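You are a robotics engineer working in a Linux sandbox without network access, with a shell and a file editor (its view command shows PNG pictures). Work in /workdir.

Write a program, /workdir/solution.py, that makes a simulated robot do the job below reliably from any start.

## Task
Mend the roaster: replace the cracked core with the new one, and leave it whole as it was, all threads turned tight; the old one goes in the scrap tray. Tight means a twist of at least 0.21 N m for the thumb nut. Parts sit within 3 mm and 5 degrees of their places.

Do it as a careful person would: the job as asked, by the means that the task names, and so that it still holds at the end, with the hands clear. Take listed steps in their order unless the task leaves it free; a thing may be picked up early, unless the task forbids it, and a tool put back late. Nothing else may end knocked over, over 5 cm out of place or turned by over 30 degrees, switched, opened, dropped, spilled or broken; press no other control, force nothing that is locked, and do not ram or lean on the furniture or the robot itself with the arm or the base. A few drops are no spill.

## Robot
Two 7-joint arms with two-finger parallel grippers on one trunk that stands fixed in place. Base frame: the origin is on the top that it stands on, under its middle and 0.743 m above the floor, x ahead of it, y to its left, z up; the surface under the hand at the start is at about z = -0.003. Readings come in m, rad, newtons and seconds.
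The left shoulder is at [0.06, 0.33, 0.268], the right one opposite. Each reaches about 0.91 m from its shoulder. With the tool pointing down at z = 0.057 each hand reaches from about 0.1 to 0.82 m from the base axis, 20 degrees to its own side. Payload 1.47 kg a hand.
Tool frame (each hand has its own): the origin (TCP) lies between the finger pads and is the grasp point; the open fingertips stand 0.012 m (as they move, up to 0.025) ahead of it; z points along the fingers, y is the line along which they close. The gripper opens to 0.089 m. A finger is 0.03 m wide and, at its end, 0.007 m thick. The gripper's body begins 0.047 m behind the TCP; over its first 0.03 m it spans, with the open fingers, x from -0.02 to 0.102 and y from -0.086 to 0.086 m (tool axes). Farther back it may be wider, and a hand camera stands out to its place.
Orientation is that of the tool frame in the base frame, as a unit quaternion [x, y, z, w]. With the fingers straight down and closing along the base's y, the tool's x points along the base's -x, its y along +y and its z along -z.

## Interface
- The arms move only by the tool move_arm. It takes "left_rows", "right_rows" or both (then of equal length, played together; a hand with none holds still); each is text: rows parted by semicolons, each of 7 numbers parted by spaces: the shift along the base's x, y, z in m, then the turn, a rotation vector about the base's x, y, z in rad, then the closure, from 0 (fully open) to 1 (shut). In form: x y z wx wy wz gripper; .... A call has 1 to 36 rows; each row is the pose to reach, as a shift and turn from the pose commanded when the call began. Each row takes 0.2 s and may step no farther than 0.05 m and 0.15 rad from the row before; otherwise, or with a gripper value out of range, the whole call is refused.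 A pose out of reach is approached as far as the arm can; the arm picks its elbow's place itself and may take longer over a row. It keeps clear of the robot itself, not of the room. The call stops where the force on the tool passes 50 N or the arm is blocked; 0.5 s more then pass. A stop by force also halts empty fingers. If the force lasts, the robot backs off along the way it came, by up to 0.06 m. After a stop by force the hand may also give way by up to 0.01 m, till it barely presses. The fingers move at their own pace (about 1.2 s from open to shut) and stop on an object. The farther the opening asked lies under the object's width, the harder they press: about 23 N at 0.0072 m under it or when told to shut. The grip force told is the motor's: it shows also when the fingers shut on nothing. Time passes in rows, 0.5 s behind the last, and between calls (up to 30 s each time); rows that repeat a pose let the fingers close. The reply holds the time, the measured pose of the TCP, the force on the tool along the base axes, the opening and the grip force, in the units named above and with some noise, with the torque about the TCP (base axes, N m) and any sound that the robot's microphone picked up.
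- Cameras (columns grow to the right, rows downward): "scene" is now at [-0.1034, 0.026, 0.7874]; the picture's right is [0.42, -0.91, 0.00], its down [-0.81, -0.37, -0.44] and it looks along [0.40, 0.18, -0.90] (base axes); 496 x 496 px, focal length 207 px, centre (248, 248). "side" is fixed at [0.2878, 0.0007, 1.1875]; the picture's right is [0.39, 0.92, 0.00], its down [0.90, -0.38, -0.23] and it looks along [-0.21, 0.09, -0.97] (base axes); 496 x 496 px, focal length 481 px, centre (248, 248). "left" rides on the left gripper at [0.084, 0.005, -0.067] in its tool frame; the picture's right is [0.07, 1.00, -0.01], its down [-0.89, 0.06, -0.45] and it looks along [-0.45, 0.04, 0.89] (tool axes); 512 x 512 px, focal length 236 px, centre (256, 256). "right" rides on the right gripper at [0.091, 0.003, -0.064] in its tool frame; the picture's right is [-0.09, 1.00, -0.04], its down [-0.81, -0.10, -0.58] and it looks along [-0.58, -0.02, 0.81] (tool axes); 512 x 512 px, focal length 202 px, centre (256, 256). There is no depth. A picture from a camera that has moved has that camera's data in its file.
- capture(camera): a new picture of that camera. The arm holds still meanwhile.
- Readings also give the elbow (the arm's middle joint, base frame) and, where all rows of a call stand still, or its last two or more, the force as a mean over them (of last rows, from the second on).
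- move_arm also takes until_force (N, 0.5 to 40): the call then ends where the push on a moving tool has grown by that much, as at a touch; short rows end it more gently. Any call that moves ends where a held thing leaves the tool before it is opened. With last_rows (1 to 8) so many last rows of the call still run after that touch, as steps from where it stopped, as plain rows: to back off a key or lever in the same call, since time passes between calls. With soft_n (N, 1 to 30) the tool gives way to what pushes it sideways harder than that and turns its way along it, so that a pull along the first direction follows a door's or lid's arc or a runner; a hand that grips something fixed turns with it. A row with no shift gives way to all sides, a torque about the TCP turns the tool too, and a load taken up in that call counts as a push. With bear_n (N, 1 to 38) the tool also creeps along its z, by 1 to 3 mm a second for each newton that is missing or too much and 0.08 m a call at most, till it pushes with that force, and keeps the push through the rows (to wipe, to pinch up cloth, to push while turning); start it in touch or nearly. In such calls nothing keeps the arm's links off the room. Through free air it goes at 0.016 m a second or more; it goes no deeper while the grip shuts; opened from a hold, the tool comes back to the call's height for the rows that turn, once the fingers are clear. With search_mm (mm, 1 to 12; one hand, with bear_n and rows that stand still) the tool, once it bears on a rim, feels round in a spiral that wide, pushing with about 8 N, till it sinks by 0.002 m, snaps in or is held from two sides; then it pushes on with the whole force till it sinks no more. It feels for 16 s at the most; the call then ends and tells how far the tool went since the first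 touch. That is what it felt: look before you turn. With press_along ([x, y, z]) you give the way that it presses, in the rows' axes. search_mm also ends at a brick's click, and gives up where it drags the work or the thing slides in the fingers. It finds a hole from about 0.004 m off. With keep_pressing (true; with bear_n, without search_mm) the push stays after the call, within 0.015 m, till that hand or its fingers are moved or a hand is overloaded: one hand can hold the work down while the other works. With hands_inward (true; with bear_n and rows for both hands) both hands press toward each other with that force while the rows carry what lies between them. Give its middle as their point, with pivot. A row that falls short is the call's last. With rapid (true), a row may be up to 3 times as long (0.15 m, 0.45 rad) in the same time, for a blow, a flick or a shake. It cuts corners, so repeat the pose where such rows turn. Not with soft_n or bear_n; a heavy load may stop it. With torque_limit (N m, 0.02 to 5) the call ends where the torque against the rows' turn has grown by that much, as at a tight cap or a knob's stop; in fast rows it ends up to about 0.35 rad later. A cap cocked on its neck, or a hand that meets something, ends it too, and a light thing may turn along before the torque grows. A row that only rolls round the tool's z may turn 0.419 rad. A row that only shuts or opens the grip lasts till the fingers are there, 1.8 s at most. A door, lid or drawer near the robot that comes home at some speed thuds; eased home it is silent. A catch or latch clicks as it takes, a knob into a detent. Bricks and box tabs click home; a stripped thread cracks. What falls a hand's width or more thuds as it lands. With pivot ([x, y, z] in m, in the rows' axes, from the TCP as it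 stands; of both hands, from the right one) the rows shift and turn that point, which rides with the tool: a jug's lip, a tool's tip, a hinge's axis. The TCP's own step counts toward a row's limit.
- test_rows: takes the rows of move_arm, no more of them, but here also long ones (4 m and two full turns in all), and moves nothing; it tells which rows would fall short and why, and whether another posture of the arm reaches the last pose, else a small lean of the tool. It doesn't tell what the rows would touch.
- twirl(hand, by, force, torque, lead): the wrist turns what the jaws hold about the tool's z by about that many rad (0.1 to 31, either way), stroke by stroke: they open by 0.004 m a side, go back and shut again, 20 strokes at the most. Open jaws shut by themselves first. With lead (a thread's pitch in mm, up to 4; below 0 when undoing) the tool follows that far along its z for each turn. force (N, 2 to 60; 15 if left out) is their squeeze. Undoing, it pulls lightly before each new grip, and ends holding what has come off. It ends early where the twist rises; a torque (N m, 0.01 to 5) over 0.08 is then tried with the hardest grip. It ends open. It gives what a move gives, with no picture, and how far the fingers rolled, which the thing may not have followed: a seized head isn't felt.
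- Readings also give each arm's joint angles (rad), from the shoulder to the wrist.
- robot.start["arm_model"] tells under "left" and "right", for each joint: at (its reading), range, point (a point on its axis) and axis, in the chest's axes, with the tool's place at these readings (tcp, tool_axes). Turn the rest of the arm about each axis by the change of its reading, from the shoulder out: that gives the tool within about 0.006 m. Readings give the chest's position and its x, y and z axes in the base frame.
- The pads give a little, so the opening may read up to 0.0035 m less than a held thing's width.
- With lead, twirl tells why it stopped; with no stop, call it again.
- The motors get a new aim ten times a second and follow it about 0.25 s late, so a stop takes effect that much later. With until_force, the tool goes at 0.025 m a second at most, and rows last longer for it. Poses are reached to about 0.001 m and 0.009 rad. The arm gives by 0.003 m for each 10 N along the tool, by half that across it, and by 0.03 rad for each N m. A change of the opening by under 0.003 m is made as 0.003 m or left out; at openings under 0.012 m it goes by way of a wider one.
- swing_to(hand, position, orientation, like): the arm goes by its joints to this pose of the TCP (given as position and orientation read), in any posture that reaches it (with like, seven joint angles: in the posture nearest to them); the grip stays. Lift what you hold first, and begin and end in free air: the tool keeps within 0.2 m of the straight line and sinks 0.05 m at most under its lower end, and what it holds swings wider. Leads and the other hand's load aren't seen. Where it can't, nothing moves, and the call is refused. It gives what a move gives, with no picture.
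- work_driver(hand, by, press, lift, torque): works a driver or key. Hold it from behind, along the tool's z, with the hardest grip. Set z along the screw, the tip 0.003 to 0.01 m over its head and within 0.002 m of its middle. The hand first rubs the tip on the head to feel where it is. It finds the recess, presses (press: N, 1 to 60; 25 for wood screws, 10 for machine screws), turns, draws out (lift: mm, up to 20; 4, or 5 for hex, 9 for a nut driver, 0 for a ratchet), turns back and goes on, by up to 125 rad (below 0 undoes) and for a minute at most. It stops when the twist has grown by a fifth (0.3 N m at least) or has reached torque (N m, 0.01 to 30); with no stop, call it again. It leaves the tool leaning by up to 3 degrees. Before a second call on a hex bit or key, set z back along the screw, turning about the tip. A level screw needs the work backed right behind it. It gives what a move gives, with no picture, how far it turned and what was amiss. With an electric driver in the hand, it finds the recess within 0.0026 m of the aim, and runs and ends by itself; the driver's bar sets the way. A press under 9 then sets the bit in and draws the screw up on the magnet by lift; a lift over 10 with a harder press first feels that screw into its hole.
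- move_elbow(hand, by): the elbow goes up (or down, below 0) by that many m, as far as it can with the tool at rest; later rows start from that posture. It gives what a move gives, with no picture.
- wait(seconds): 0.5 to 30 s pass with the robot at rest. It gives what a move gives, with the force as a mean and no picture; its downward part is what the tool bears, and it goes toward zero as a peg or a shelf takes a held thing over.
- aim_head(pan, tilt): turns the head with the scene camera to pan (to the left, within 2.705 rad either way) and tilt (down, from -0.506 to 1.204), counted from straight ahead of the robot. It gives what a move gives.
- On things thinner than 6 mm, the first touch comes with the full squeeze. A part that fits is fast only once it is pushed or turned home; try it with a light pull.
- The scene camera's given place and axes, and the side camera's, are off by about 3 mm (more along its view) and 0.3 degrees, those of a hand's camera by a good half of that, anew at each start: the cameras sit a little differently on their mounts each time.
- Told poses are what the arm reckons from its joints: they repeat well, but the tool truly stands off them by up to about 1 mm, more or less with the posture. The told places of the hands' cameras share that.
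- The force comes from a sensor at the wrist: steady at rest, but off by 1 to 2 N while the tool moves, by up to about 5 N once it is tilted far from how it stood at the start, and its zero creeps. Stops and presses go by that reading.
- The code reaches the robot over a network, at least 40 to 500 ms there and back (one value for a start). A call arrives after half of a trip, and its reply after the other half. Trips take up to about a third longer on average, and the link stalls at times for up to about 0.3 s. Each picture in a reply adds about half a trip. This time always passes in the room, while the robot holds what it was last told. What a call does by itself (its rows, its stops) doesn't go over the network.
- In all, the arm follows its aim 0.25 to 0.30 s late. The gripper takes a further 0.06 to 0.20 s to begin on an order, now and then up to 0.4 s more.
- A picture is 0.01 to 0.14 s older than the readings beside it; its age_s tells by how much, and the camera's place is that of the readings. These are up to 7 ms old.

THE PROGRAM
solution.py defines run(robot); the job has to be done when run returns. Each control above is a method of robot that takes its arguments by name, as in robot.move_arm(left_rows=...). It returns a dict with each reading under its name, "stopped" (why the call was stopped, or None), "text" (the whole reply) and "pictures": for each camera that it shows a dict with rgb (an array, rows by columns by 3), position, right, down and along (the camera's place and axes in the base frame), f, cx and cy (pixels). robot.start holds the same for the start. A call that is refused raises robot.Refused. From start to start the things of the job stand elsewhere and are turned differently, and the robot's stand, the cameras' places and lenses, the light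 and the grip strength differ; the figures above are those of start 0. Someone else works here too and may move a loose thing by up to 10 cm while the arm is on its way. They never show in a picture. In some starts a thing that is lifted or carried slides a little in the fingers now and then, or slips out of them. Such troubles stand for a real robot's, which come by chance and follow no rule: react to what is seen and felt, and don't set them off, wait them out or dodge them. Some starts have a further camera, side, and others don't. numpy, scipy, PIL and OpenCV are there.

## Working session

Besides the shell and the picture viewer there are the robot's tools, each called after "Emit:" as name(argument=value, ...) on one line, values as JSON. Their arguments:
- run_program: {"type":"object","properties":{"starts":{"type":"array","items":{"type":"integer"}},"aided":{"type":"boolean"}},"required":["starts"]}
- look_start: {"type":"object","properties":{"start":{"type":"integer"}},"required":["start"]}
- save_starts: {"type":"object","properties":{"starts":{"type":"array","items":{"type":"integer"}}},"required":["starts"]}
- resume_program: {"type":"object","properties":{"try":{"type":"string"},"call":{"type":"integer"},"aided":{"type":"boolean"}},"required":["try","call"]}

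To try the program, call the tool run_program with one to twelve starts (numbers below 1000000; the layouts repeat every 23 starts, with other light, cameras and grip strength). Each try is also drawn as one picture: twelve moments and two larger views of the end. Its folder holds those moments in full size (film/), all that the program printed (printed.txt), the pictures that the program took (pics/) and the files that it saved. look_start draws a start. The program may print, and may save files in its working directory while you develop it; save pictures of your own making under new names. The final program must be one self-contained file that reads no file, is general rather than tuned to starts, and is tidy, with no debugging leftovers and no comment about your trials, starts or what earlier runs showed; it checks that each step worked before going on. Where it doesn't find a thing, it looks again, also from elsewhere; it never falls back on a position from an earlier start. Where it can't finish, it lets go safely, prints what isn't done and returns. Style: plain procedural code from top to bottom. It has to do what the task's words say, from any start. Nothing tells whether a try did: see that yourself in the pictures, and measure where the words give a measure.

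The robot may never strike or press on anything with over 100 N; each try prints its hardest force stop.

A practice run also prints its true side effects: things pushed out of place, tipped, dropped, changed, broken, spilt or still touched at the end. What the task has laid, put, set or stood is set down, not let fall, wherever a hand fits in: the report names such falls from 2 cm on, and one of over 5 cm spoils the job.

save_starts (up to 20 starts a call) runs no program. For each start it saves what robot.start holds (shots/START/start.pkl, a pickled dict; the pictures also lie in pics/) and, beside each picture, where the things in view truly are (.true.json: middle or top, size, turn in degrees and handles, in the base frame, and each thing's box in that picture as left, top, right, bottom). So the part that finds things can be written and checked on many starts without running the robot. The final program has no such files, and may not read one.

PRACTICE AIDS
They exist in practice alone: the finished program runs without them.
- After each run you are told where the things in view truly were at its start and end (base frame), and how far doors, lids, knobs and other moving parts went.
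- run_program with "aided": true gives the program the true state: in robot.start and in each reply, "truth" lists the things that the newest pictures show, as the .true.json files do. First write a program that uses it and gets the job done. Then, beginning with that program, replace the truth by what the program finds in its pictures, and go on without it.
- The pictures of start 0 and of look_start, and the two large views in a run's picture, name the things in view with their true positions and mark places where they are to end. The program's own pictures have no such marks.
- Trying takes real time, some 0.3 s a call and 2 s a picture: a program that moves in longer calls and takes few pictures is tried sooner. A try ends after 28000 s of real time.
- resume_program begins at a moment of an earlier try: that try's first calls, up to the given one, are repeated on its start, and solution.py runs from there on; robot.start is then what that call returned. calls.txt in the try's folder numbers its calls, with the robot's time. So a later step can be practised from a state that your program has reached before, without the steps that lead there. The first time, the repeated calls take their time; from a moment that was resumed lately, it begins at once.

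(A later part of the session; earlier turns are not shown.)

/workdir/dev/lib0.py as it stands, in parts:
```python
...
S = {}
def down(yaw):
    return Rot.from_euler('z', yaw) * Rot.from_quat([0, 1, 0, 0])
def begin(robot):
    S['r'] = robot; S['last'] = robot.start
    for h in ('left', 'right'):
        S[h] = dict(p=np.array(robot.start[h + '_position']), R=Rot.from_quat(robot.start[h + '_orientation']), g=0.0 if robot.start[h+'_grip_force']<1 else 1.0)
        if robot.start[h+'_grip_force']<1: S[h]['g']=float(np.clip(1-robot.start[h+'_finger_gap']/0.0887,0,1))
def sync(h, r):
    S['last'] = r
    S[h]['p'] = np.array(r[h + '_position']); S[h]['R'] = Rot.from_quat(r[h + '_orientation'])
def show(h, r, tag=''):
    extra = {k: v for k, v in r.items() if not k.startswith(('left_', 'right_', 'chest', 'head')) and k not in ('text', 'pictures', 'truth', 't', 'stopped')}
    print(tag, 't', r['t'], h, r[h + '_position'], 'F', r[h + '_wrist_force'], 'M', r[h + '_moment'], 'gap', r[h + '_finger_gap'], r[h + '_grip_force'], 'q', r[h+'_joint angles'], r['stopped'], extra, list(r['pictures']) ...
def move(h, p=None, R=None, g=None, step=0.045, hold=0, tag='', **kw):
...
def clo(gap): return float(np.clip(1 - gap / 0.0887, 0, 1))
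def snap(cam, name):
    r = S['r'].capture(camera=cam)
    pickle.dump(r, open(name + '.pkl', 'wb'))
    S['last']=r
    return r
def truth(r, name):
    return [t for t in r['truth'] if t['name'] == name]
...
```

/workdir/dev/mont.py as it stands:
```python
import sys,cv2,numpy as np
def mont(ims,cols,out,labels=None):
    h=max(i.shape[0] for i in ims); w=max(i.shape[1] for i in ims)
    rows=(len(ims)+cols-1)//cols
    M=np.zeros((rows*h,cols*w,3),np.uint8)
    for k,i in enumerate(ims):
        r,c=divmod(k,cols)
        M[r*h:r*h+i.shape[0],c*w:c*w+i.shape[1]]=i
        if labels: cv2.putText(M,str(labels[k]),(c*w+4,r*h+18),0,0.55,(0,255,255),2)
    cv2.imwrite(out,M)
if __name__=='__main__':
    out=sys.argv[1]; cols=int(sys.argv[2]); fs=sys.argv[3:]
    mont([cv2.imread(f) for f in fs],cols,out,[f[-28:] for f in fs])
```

View /tmp/a.png

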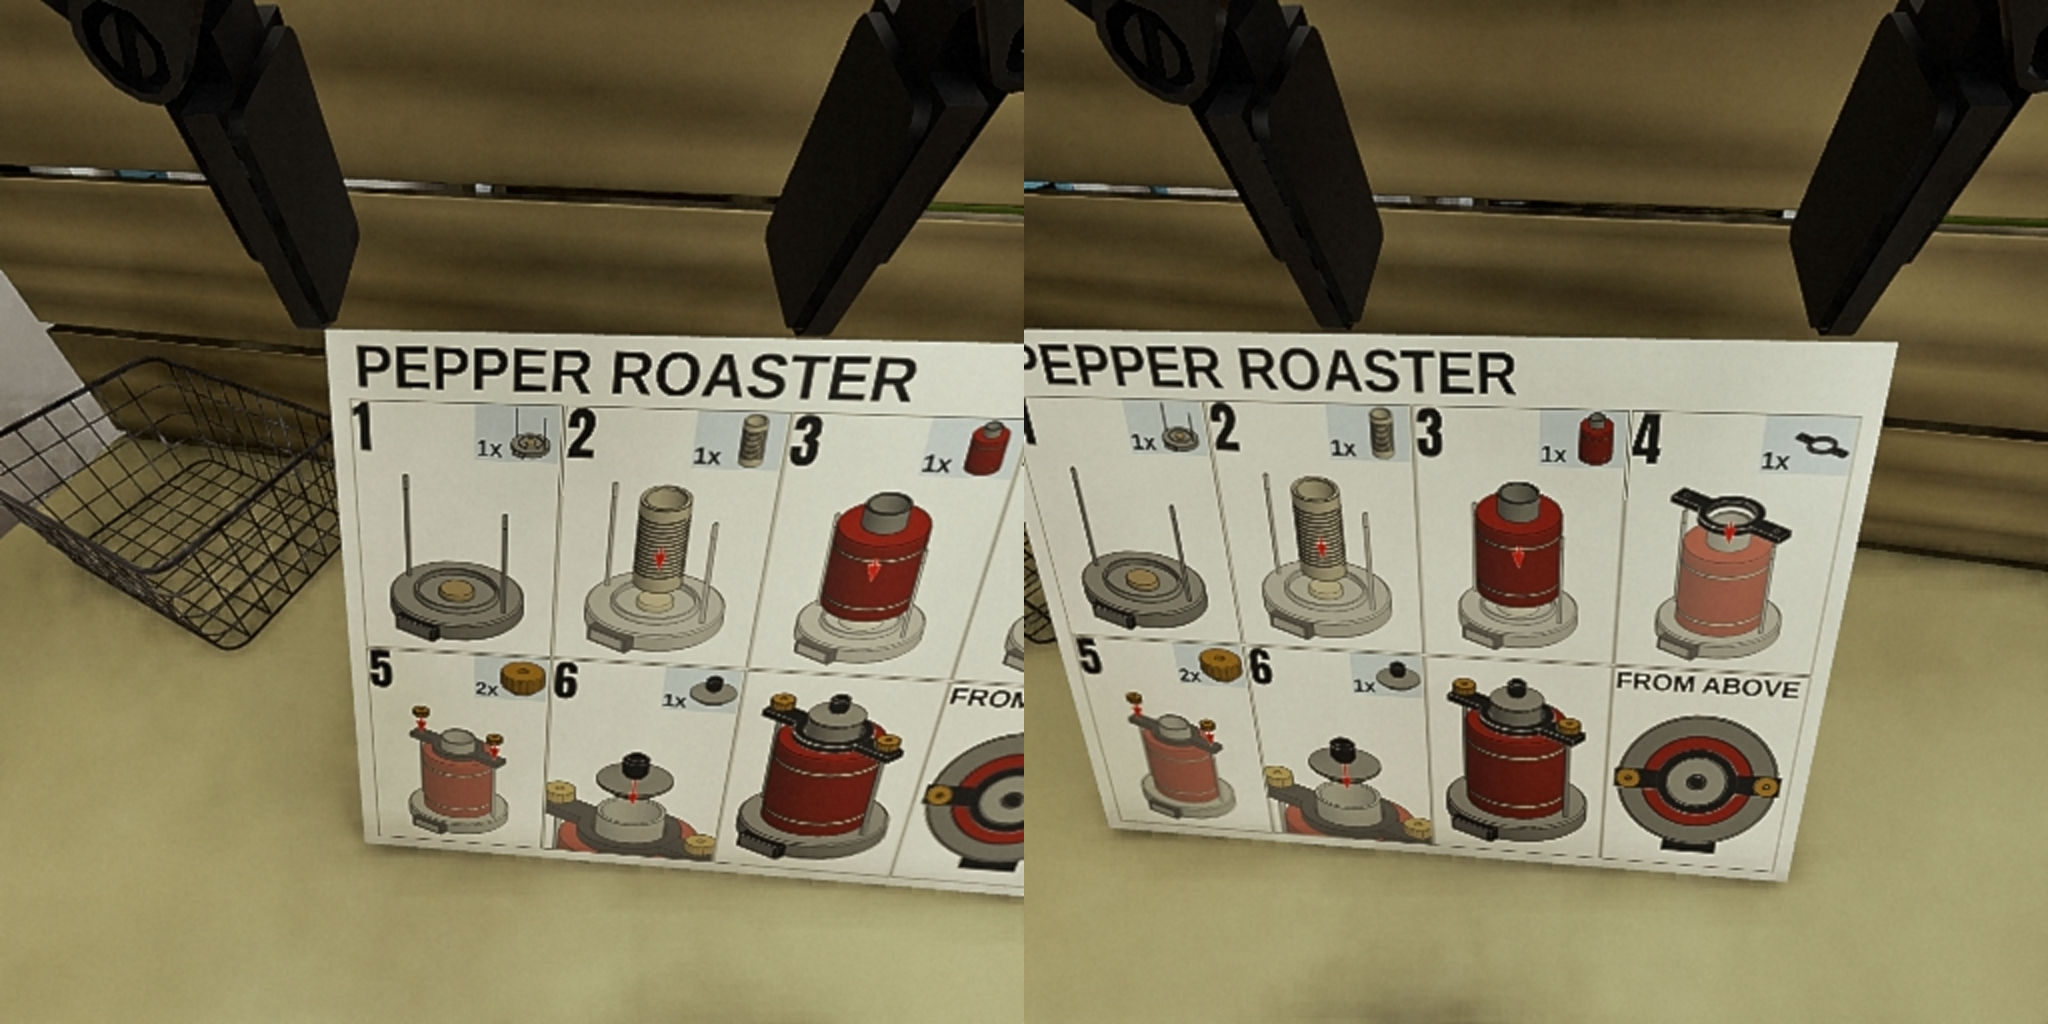

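View /tmp/b.png

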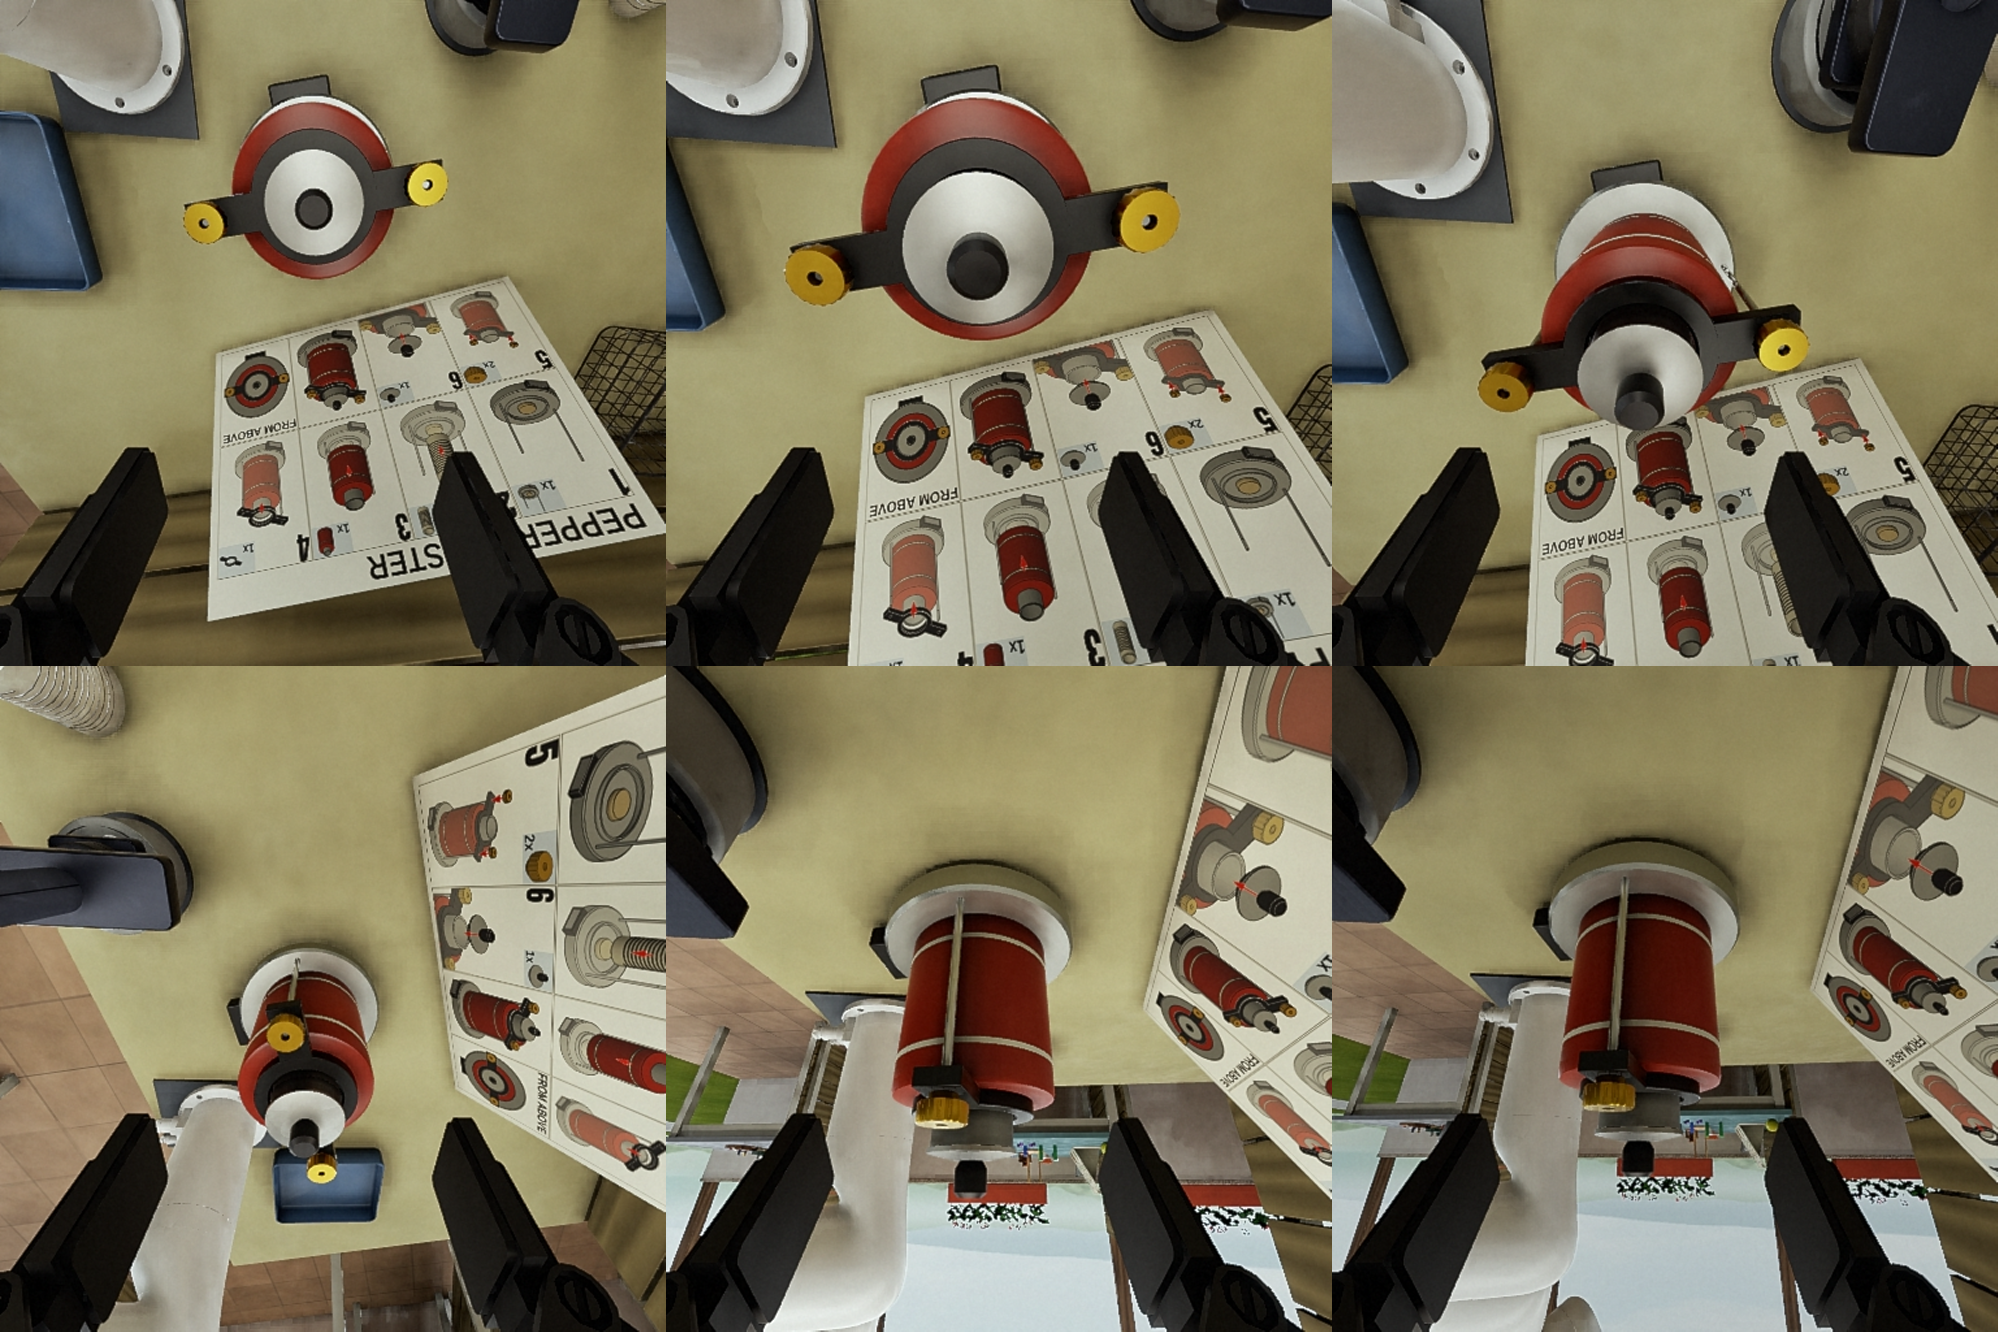

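```bash
cd /workdir; cat > dev/ortho.py <<'E'
import sys; sys.path.insert(0,'dev')
from mont import *
import pickle
def proj(pc,P):
    d=P-pc['position']; z=d@pc['along']
    z=np.where(z>1e-3,z,np.nan)
    return np.stack([pc['cx']+pc['f']*(d@pc['right'])/z, pc['cy']+pc['f']*(d@pc['down'])/z],-1)
def ortho(pc,z=0,res=0.004,X=(0.8,-0.8),Y=(0.95,-0.95)):
    xs=np.arange(X[0],X[1],-res); ys=np.arange(Y[0],Y[1],-res)
    P=np.stack(list(np.meshgrid(xs,ys,indexing='ij'))+[np.full((len(xs),len(ys)),z)],-1)
    uv=np.nan_to_num(proj(pc,P),nan=-10).astype(np.float32)-0.5
    return cv2.remap(pc['rgb'][...,::-1].copy(),uv[...,0],uv[...,1],cv2.INTER_LINEAR)
if __name__=='__main__':
  for name,rng in (('a',range(12)),('b',range(12,23))):
    ims=[]
    for s in rng:
        d=pickle.load(open(f'shots/{s}/start.pkl','rb'))
        o=ortho(d['pictures']['scene'])
        for x in range(0,400,50): 
            for y in range(-4,5): cv2.circle(o,(int(237.5+y*50),x),1,(255,255,0),-1)
        ims.append(o)
    mont(ims,4,f'/tmp/{name}.png',list(rng))
E
python3 dev/ortho.py
```

```text
(no output)
```

View /tmp/a.png

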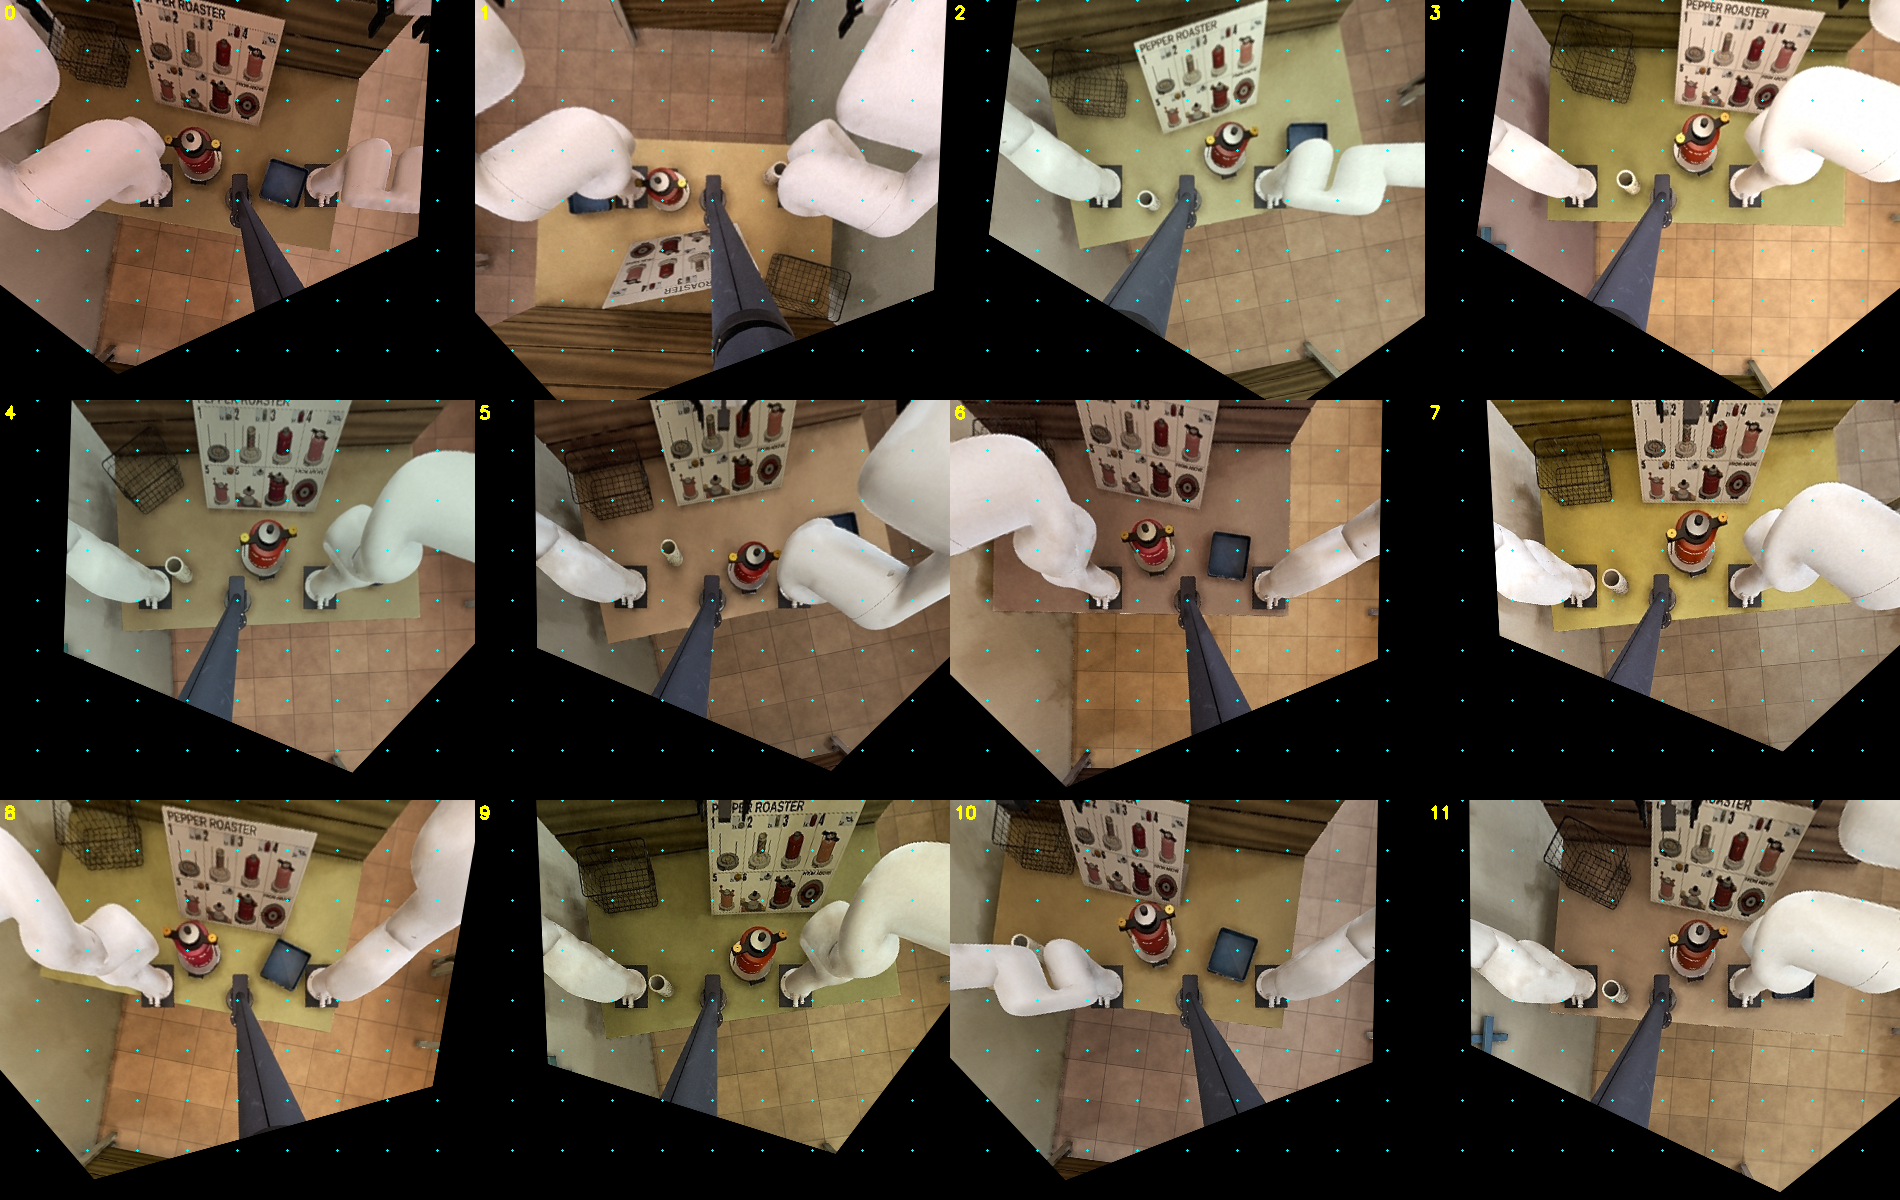

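View /tmp/b.png

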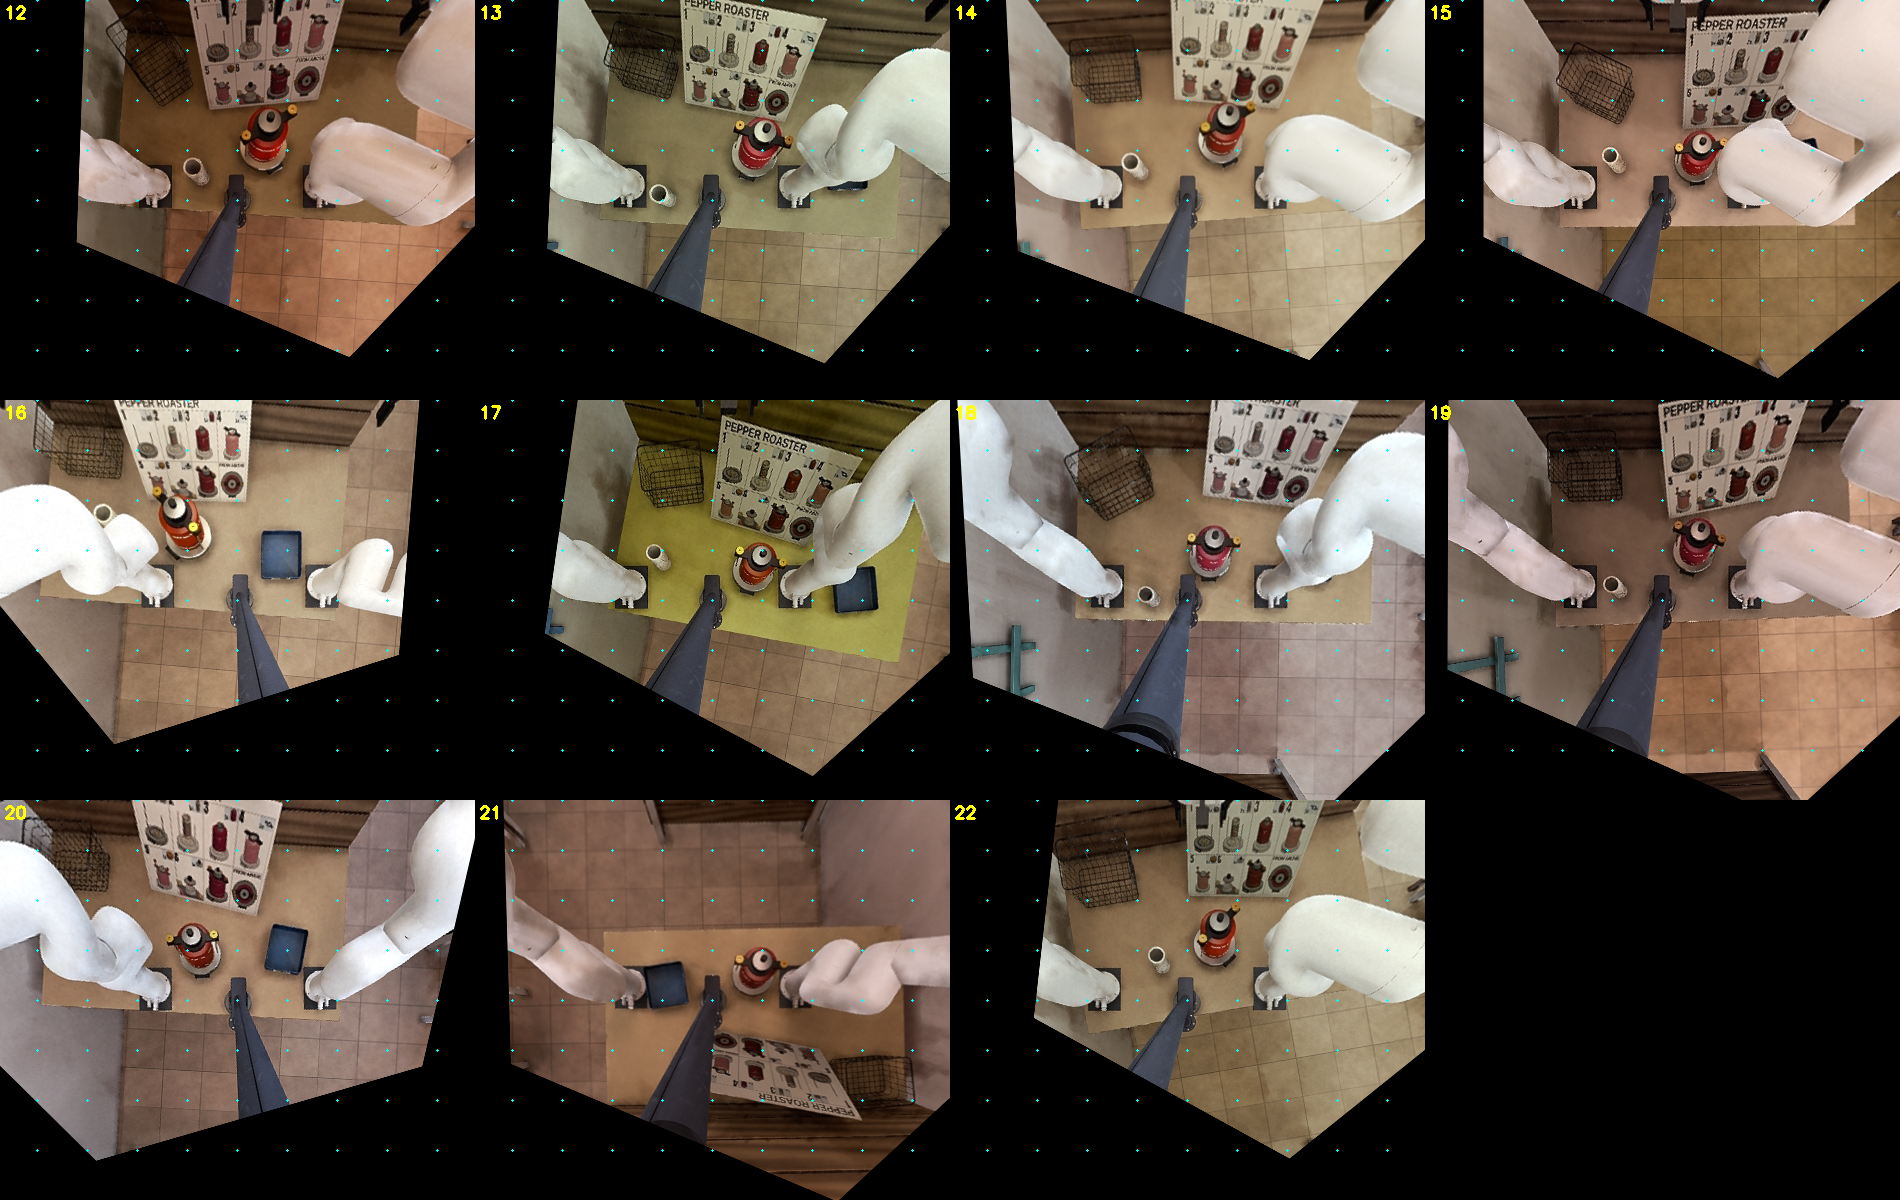

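```bash
cd /workdir; cat >> dev/lib0.py <<'E'
def tip(gap): return 0.012+np.sqrt(0.055**2-(0.035465-(0.0887-gap)/2)**2)-0.042039
def rel(h,d,**kw): return move(h,S[h]['p']+np.array(d),**kw)
def tw(h,**kw):
    r=S['r'].twirl(hand=h,**kw); sync(h,r); show(h,r,'twirl'); 
    S[h]['g']=1.0 if r[h+'_grip_force']>1 else clo(r[h+'_finger_gap'])
    return r
def tr(r,*names):
    for t in r['truth']:
        if t['name'] in names: print('    ',t['name'],t['centre'],t['yaw'],t['tilt'],t['foot_top_z'],t['size'])
E
cat > dev/e2.py <<'E'
def run(robot):
    begin(robot); h='left'
    st=robot.start
    lid=truth(st,'roaster lid')[0]; c=np.array(lid['centre']); nuts=truth(st,'thumb nut'); z0=truth(st,'roaster base')[0]['foot_top_z'][0]
    top=lid['foot_top_z'][1]
    move(h,[c[0],c[1],0.33],down(0),g=clo(0.04))
    move(h,[c[0],c[1],top+0.04]); snap(h,'lid_pre')
    move(h,[c[0],c[1],top+0.025-0.014],until_force=5)
    move(h,g=1,tag='shut'); snap(h,'lid_grip')
    rel(h,[0,0,0.015],step=0.005,hold=3,tag='lift')
    rel(h,[0,0,0.05],hold=3); r=snap(h,'lid_up'); tr(r,'roaster lid')
    move(h,[0.24,0.2,0.28]); move(h,[0.24,0.2,z0+0.035+0.011+0.01]); rel(h,[0,0,-0.02],until_force=3,tag='setdown')
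    move(h,g=clo(0.04)); rel(h,[0,0,0.05]); r=snap(h,'lid_down'); tr(r,'roaster lid')
    move(h,[0.24,0.2,0.28])
    n=nuts[0]; p=np.array(n['centre'])
    move(h,[p[0],p[1],0.28],down(0.2),g=clo(0.036))
    move(h,[p[0],p[1],n['foot_top_z'][0]+0.05]); snap(h,'nut_pre')
    move(h,[p[0],p[1],n['foot_top_z'][0]+0.025+0.003],until_force=5)
    move(h,g=1,tag='shut'); snap(h,'nut_grip')
    for k in range(6):
        r=tw(h,by=-6.28,lead=-1.5,force=25)
        print(r['text'])
        r2=snap(h,'nut_tw%d'%k); tr(r2,'thumb nut','roaster base')
        if r[h+'_grip_force']>1: break
    rel(h,[0,0,0.015],step=0.005,hold=3,tag='lift',until_force=5);r=snap(h,'nut_up'); tr(r,'thumb nut')
E
cat dev/lib0.py dev/e2.py > solution.py
```

```text
(no output)
```

Emit:
run_program(starts=[2], aided=true)

```text
start 2: the program ran to its end; ended at 262 s after 36 calls; force stops 0; side effects: none; picture: runs/004_start2/film.png
truly, at the start (base frame, m): roaster base middle [0.173, -0.145, 0.084], turned -78.0 degrees; new core middle [-0.011, 0.139, 0.056], turned -69.0 degrees; roaster jacket middle [0.179, -0.144, 0.103], turned -78.0 degrees; clamp yoke middle [0.179, -0.144, 0.155], turned -78.0 degrees; roaster lid middle [0.179, -0.144, 0.19], turned -78.0 degrees; thumb nut middle [0.164, -0.075, 0.168], turned -78.0 degrees; thumb nut middle [0.194, -0.212, 0.168], turned -78.0 degrees; scrap tray top [0.215, -0.467, 0.001], turned -89.0 degrees; leaflet middle [0.413, -0.057, 0.119], turned -71.0 degrees
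truly, at the end (base frame, m): roaster base middle [0.173, -0.145, 0.084], turned -78.0 degrees; new core middle [-0.011, 0.139, 0.056], turned -69.0 degrees; roaster jacket middle [0.179, -0.144, 0.103], turned -78.0 degrees; clamp yoke middle [0.179, -0.144, 0.155], turned -78.0 degrees; roaster lid middle [0.229, 0.116, 0.014], turned -82.0 degrees; thumb nut middle [0.164, -0.075, 0.174], turned -74.0 degrees; thumb nut middle [0.194, -0.212, 0.168], turned -78.0 degrees; cracked core middle [0.179, -0.144, 0.084], turned -78.0 degrees; scrap tray top [0.215, -0.467, 0.001], turned -89.0 degrees; leaflet middle [0.413, -0.057, 0.119], turned -71.0 degrees; scrap tray middle [0.215, -0.467, 0.013], turned -89.0 degrees
1.316, -0.963, -0.614, 1.92, -0.553, 2.019, -2.47]
right_elbow: [0.035, -0.5469, 0.471]
chest position: [0.0, 0.0002, 0.2681]
chest axes: [[1.0, 0.0, 0.0], [0.0, 1.0, 0.0], [0.0, 0.0, 1.0]]
head pan, tilt: [-0.538, 1.201]
hardest press of base, trunk or arm so far: 94 N
stops so far: 4
fingers rolled: -6.283
strokes: 4
     roaster base [0.173, -0.145, 0.084] -78.0 0 [-0.004, 0.171] [0.163, 0.175, 0.175]
     thumb nut [0.164, -0.075, 0.173] -75.0 0 [0.165, 0.18] [0.026, 0.026, 0.015]
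     thumb nut [0.194, -0.212, 0.168] -78.0 0 [0.16, 0.175] [0.026, 0.026, 0.015]
twirl t 258.7 left [0.1641, -0.0755, 0.1949] F [0.2, -0.1, 0.2] M [0.04, 0.04, 0.0] gap 0.0383 0.0 q [0.363, -0.195, 0.916, 2.262, 0.185, 1.026, 1.339] None {'hardest press of base, trunk or arm so far': '94 N', 'stops so far': 4, 'fingers rolled': -6.283, 'strokes': 4} []
t: 258.7
left_position: [0.1641, -0.0755, 0.1949]
left_orientation: [0.996, 0.084, -0.004, -0.008]
left_wrist_force: [0.2, -0.1, 0.2]
left_mean force: [0.26, -0.26, 0.15]
left_moment: [0.04, 0.04, 0.0]
left_finger_gap: 0.0383
left_grip_force: 0.0
left_joint angles: [0.363, -0.195, 0.916, 2.262, 0.185, 1.026, 1.339]
left_elbow: [0.0211, 0.3, 0.5621]
right_position: [0.3393, -0.3573, 0.4319]
right_orientation: [0.001, 1.0, 0.0, 0.0]
right_wrist_force: [-0.2, -0.3, 0.3]
right_mean force: [-0.34, -0.26, 0.36]
right_moment: [0.05, -0.04, -0.02]
right_finger_gap: 0.0888
right_grip_force: 0.1
right_joint angles: [1.316, -0.963, -0.614, 1.92, -0.553, 2.019, -2.47]
right_elbow: [0.035, -0.5469, 0.471]
chest position: [0.0, 0.0002, 0.2681]
chest axes: [[1.0, 0.0, 0.0], [0.0, 1.0, 0.0], [0.0, 0.0, 1.0]]
head pan, tilt: [-0.538, 1.201]
hardest press of base, trunk or arm so far: 94 N
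stops so far: 4
fingers rolled: -6.283
strokes: 4
     roaster base [0.173, -0.145, 0.084] -78.0 0 [-0.004, 0.171] [0.163, 0.175, 0.175]
     thumb nut [0.164, -0.075, 0.174] -74.0 0 [0.166, 0.181] [0.026, 0.026, 0.015]
     thumb nut [0.194, -0.212, 0.168] -78.0 0 [0.16, 0.175] [0.026, 0.026, 0.015]
lift t 261.1 left [0.1641, -0.0755, 0.2093] F [-0.1, -0.2, 0.0] M [0.05, -0.03, 0.01] gap 0.0383 0.0 q [0.368, -0.22, 0.901, 2.234, 0.201, 1.072, 1.326] None {"left joints allow a turn about the tool's z of": [4.363, -2.269], 'hardest press of base, trunk or arm so far': '94 N', 'stops so far': 4} []
     thumb nut [0.164, -0.075, 0.174] -74.0 0 [0.166, 0.181] [0.026, 0.026, 0.015]
     thumb nut [0.194, -0.212, 0.168] -78.0 0 [0.16, 0.175] [0.026, 0.026, 0.015]
```

```bash
cd /workdir; grep -v -E '^(left_|right_|chest|head|t:|hardest|stops|fingers|strokes)' runs/004_start2/printed.txt | sed -e 's/"left joints allow a turn about the tool.s z of"/roll/' | cut -c1-520
```

```text
 t 2.8 left [0.1794, -0.1438, 0.33] F [0.1, -0.3, -0.1] M [0.05, 0.02, 0.0] gap 0.0399 0.0 q [0.949, 0.035, 0.382, 1.71, -0.012, 1.4, -1.813] None {roll: [1.222, -4.712]} []
 t 4.8 left [0.1793, -0.1445, 0.2483] F [0.2, 0.0, 0.0] M [0.01, 0.04, 0.0] gap 0.0399 0.1 q [0.942, 0.056, 0.391, 1.92, -0.023, 1.169, -1.805] None {roll: [1.222, -4.712]} []
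 t 7.2 left [0.1789, -0.1442, 0.2191] F [0.5, -0.1, -0.1] M [0.02, 0.09, 0.0] gap 0.0399 0.1 q [0.942, 0.08, 0.393, 1.981, -0.033, 1.089, -1.796] None {roll: [1.222, -4.887]} []
shut t 8.8 left [0.1789, -0.1442, 0.2192] F [0.5, -0.2, -0.1] M [0.03, 0.05, 0.0] gap 0.0205 28.3 q [0.942, 0.079, 0.393, 1.979, -0.033, 1.089, -1.796] None {roll: [1.222, -4.887]} []
lift t 11.2 left [0.1789, -0.144, 0.2343] F [0.3, -0.2, -0.6] M [0.03, 0.04, -0.01] gap 0.0205 28.1 q [0.939, 0.065, 0.394, 1.951, -0.026, 1.131, -1.801] None {roll: [1.222, -4.712]} []
 t 13.1 left [0.1787, -0.1444, 0.2838] F [0.2, -0.1, -0.7] M [0.02, 0.02, 0.0] gap 0.0205 27.5 q [0.934, 0.04, 0.4, 1.838, -0.014, 1.269, -1.81] None {roll: [1.222, -4.712]} []
     roaster lid [0.179, -0.144, 0.255] -78.0 0 [0.237, 0.273] [0.059, 0.059, 0.035]
 t 16.7 left [0.2277, 0.1315, 0.2793] F [0.4, -0.1, -0.4] M [0.02, 0.06, 0.01] gap 0.0205 27.6 q [0.737, -0.777, 0.096, 2.531, 0.068, 1.386, -2.36] stopped in row 8 (left hand): the arm was blocked (forearm on something outside); the commanded pose is now the measured one {roll: [2.269, -5.236], 'the left forearm leant on something, up to 115 N': '', 'hardest press of base, trunk or arm so far': '94 N', 'stops so far': 1, 'stopped in row 8 (left hand)': 'the arm was blocked (forearm on something outside); the comma
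 t 18.1 left [0.2308, 0.1479, 0.2222] F [0.4, -0.3, -0.4] M [0.05, 0.06, 0.01] gap 0.0205 27.9 q [0.733, -0.801, 0.07, 2.709, 0.054, 1.241, -2.388] stopped in row 4 (left hand): the arm was blocked; the commanded pose is now the measured one {roll: [2.094, -5.76], 'the left forearm leant on something, up to 27 N': '', 'hardest press of base, trunk or arm so far': '94 N', 'stops so far': 2, 'stopped in row 4 (left hand)': 'the arm was blocked; the commanded pose is now the measured one'} []
setdown t 19.7 left [0.2302, 0.1483, 0.2023] F [0.1, -0.4, -0.5] M [0.07, 0.02, 0.01] gap 0.0205 28.0 q [0.738, -0.791, 0.072, 2.759, 0.054, 1.18, -2.386] None {roll: [1.92, -6.109], 'the left forearm leant on something, up to 15 N': '', 'hardest press of base, trunk or arm so far': '94 N', 'stops so far': 2} []
 t 21.2 left [0.2303, 0.1482, 0.2026] F [0.2, -0.3, -0.1] M [0.07, 0.03, 0.01] gap 0.0403 0.1 q [0.738, -0.791, 0.07, 2.759, 0.054, 1.18, -2.386] None {roll: [1.92, -6.109], 'heard': 'thud', 'hardest press of base, trunk or arm so far': '94 N', 'stops so far': 2} []
 t 23.7 left [0.2307, 0.148, 0.2486] F [0.0, -0.3, 0.0] M [0.04, 0.0, 0.0] gap 0.0403 0.1 q [0.632, -0.808, 0.148, 2.628, 0.103, 1.333, -2.447] stopped in row 2 (left hand): the arm was blocked (forearm on something outside); the commanded pose is now the measured one {roll: [2.269, -4.887], 'the left forearm leant on something, up to 58 N': '', 'hardest press of base, trunk or arm so far': '94 N', 'stops so far': 3, 'stopped in row 2 (left hand)': 'the arm was blocked (forearm on something outside); the commanded 
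     roaster lid [0.229, 0.116, 0.014] -82.0 0 [-0.004, 0.031] [0.059, 0.059, 0.035]
 t 26.1 left [0.2343, 0.1711, 0.2614] F [0.1, -0.3, 0.1] M [0.05, 0.02, -0.01] gap 0.0403 0.1 q [0.562, -0.857, 0.136, 2.615, 0.093, 1.405, -2.531] stopped in row 2 (left hand): the arm was blocked (forearm on something outside); the commanded pose is now the measured one {roll: [2.269, -4.538], 'the left forearm leant on something, up to 63 N': '', 'hardest press of base, trunk or arm so far': '94 N', 'stops so far': 4, 'stopped in row 2 (left hand)': 'the arm was blocked (forearm on something outside); the comman
 t 29.0 left [0.1646, -0.0746, 0.2794] F [0.1, -0.2, 0.2] M [0.03, 0.02, 0.0] gap 0.0363 0.0 q [0.56, -0.267, 0.682, 2.105, 0.176, 1.25, -1.777] None {roll: [1.396, -5.411], 'hardest press of base, trunk or arm so far': '94 N', 'stops so far': 4} []
 t 31.0 left [0.1646, -0.0743, 0.2097] F [-0.1, 0.1, 0.1] M [0.0, -0.02, 0.01] gap 0.0363 0.0 q [0.565, -0.202, 0.716, 2.258, 0.154, 1.042, -1.749] None {roll: [1.396, -5.411], 'hardest press of base, trunk or arm so far': '94 N', 'stops so far': 4} []
 t 33.1 left [0.1644, -0.075, 0.1883] F [0.0, -0.1, 0.4] M [0.02, -0.01, 0.0] gap 0.0363 0.1 q [0.565, -0.168, 0.73, 2.295, 0.134, 0.976, -1.733] None {roll: [1.396, -5.411], 'hardest press of base, trunk or arm so far': '94 N', 'stops so far': 4} []
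shut t 34.7 left [0.1643, -0.0751, 0.1871] F [-0.2, 0.2, 0.0] M [0.02, -0.04, 0.0] gap 0.0257 27.9 q [0.565, -0.166, 0.73, 2.297, 0.134, 0.972, -1.731] None {roll: [1.396, -5.411], 'hardest press of base, trunk or arm so far': '94 N', 'stops so far': 4} []
twirl t 69.4 left [0.1633, -0.0754, 0.1892] F [0.1, -0.3, 0.0] M [0.05, 0.02, -0.01] gap 0.0383 0.0 q [0.206, -0.257, 1.065, 2.283, 0.264, 1.007, 1.292] None {'hardest press of base, trunk or arm so far': '94 N', 'stops so far': 4, 'fingers rolled': -6.283, 'strokes': 4} []
     roaster base [0.173, -0.145, 0.084] -78.0 0 [-0.004, 0.171] [0.163, 0.175, 0.175]
     thumb nut [0.164, -0.075, 0.169] -77.0 0 [0.161, 0.176] [0.026, 0.026, 0.015]
     thumb nut [0.194, -0.212, 0.168] -78.0 0 [0.16, 0.175] [0.026, 0.026, 0.015]
twirl t 107.6 left [0.1631, -0.0754, 0.1901] F [0.2, -0.2, -0.1] M [0.03, 0.04, 0.01] gap 0.0383 0.1 q [0.305, -0.213, 0.974, 2.278, 0.213, 1.007, 1.332] None {'hardest press of base, trunk or arm so far': '94 N', 'stops so far': 4, 'fingers rolled': -6.283, 'strokes': 4} []
     roaster base [0.173, -0.145, 0.084] -78.0 0 [-0.004, 0.171] [0.163, 0.175, 0.175]
     thumb nut [0.164, -0.075, 0.17] -76.0 0 [0.162, 0.177] [0.026, 0.026, 0.015]
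     thumb nut [0.194, -0.212, 0.168] -78.0 0 [0.16, 0.175] [0.026, 0.026, 0.015]
twirl t 145.3 left [0.1638, -0.0755, 0.1912] F [0.0, 0.0, -0.1] M [0.0, -0.01, 0.0] gap 0.0383 0.1 q [0.358, -0.197, 0.923, 2.276, 0.192, 1.007, 1.346] None {'hardest press of base, trunk or arm so far': '94 N', 'stops so far': 4, 'fingers rolled': -6.283, 'strokes': 4} []
     roaster base [0.173, -0.145, 0.084] -78.0 0 [-0.004, 0.171] [0.163, 0.175, 0.175]
     thumb nut [0.164, -0.075, 0.171] -76.0 0 [0.163, 0.178] [0.026, 0.026, 0.015]
     thumb nut [0.194, -0.212, 0.168] -78.0 0 [0.16, 0.175] [0.026, 0.026, 0.015]
twirl t 183.0 left [0.1635, -0.0754, 0.1922] F [0.2, 0.0, -0.1] M [0.0, 0.03, 0.01] gap 0.0383 0.1 q [0.363, -0.197, 0.916, 2.272, 0.195, 1.012, 1.335] None {'hardest press of base, trunk or arm so far': '94 N', 'stops so far': 4, 'fingers rolled': -6.283, 'strokes': 4} []
     roaster base [0.173, -0.145, 0.084] -78.0 0 [-0.004, 0.171] [0.163, 0.175, 0.175]
     thumb nut [0.164, -0.075, 0.172] -76.0 0 [0.164, 0.179] [0.026, 0.026, 0.015]
     thumb nut [0.194, -0.212, 0.168] -78.0 0 [0.16, 0.175] [0.026, 0.026, 0.015]
twirl t 220.8 left [0.1633, -0.0754, 0.1933] F [-0.1, -0.2, 0.1] M [0.03, -0.04, 0.01] gap 0.0383 0.1 q [0.363, -0.195, 0.916, 2.267, 0.192, 1.019, 1.335] None {'hardest press of base, trunk or arm so far': '94 N', 'stops so far': 4, 'fingers rolled': -6.283, 'strokes': 4} []
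     roaster base [0.173, -0.145, 0.084] -78.0 0 [-0.004, 0.171] [0.163, 0.175, 0.175]
     thumb nut [0.164, -0.075, 0.173] -75.0 0 [0.165, 0.18] [0.026, 0.026, 0.015]
     thumb nut [0.194, -0.212, 0.168] -78.0 0 [0.16, 0.175] [0.026, 0.026, 0.015]
twirl t 258.7 left [0.1641, -0.0755, 0.1949] F [0.2, -0.1, 0.2] M [0.04, 0.04, 0.0] gap 0.0383 0.0 q [0.363, -0.195, 0.916, 2.262, 0.185, 1.026, 1.339] None {'hardest press of base, trunk or arm so far': '94 N', 'stops so far': 4, 'fingers rolled': -6.283, 'strokes': 4} []
     roaster base [0.173, -0.145, 0.084] -78.0 0 [-0.004, 0.171] [0.163, 0.175, 0.175]
     thumb nut [0.164, -0.075, 0.174] -74.0 0 [0.166, 0.181] [0.026, 0.026, 0.015]
     thumb nut [0.194, -0.212, 0.168] -78.0 0 [0.16, 0.175] [0.026, 0.026, 0.015]
lift t 261.1 left [0.1641, -0.0755, 0.2093] F [-0.1, -0.2, 0.0] M [0.05, -0.03, 0.01] gap 0.0383 0.0 q [0.368, -0.22, 0.901, 2.234, 0.201, 1.072, 1.326] None {roll: [4.363, -2.269], 'hardest press of base, trunk or arm so far': '94 N', 'stops so far': 4} []
     thumb nut [0.164, -0.075, 0.174] -74.0 0 [0.166, 0.181] [0.026, 0.026, 0.015]
     thumb nut [0.194, -0.212, 0.168] -78.0 0 [0.16, 0.175] [0.026, 0.026, 0.015]
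```

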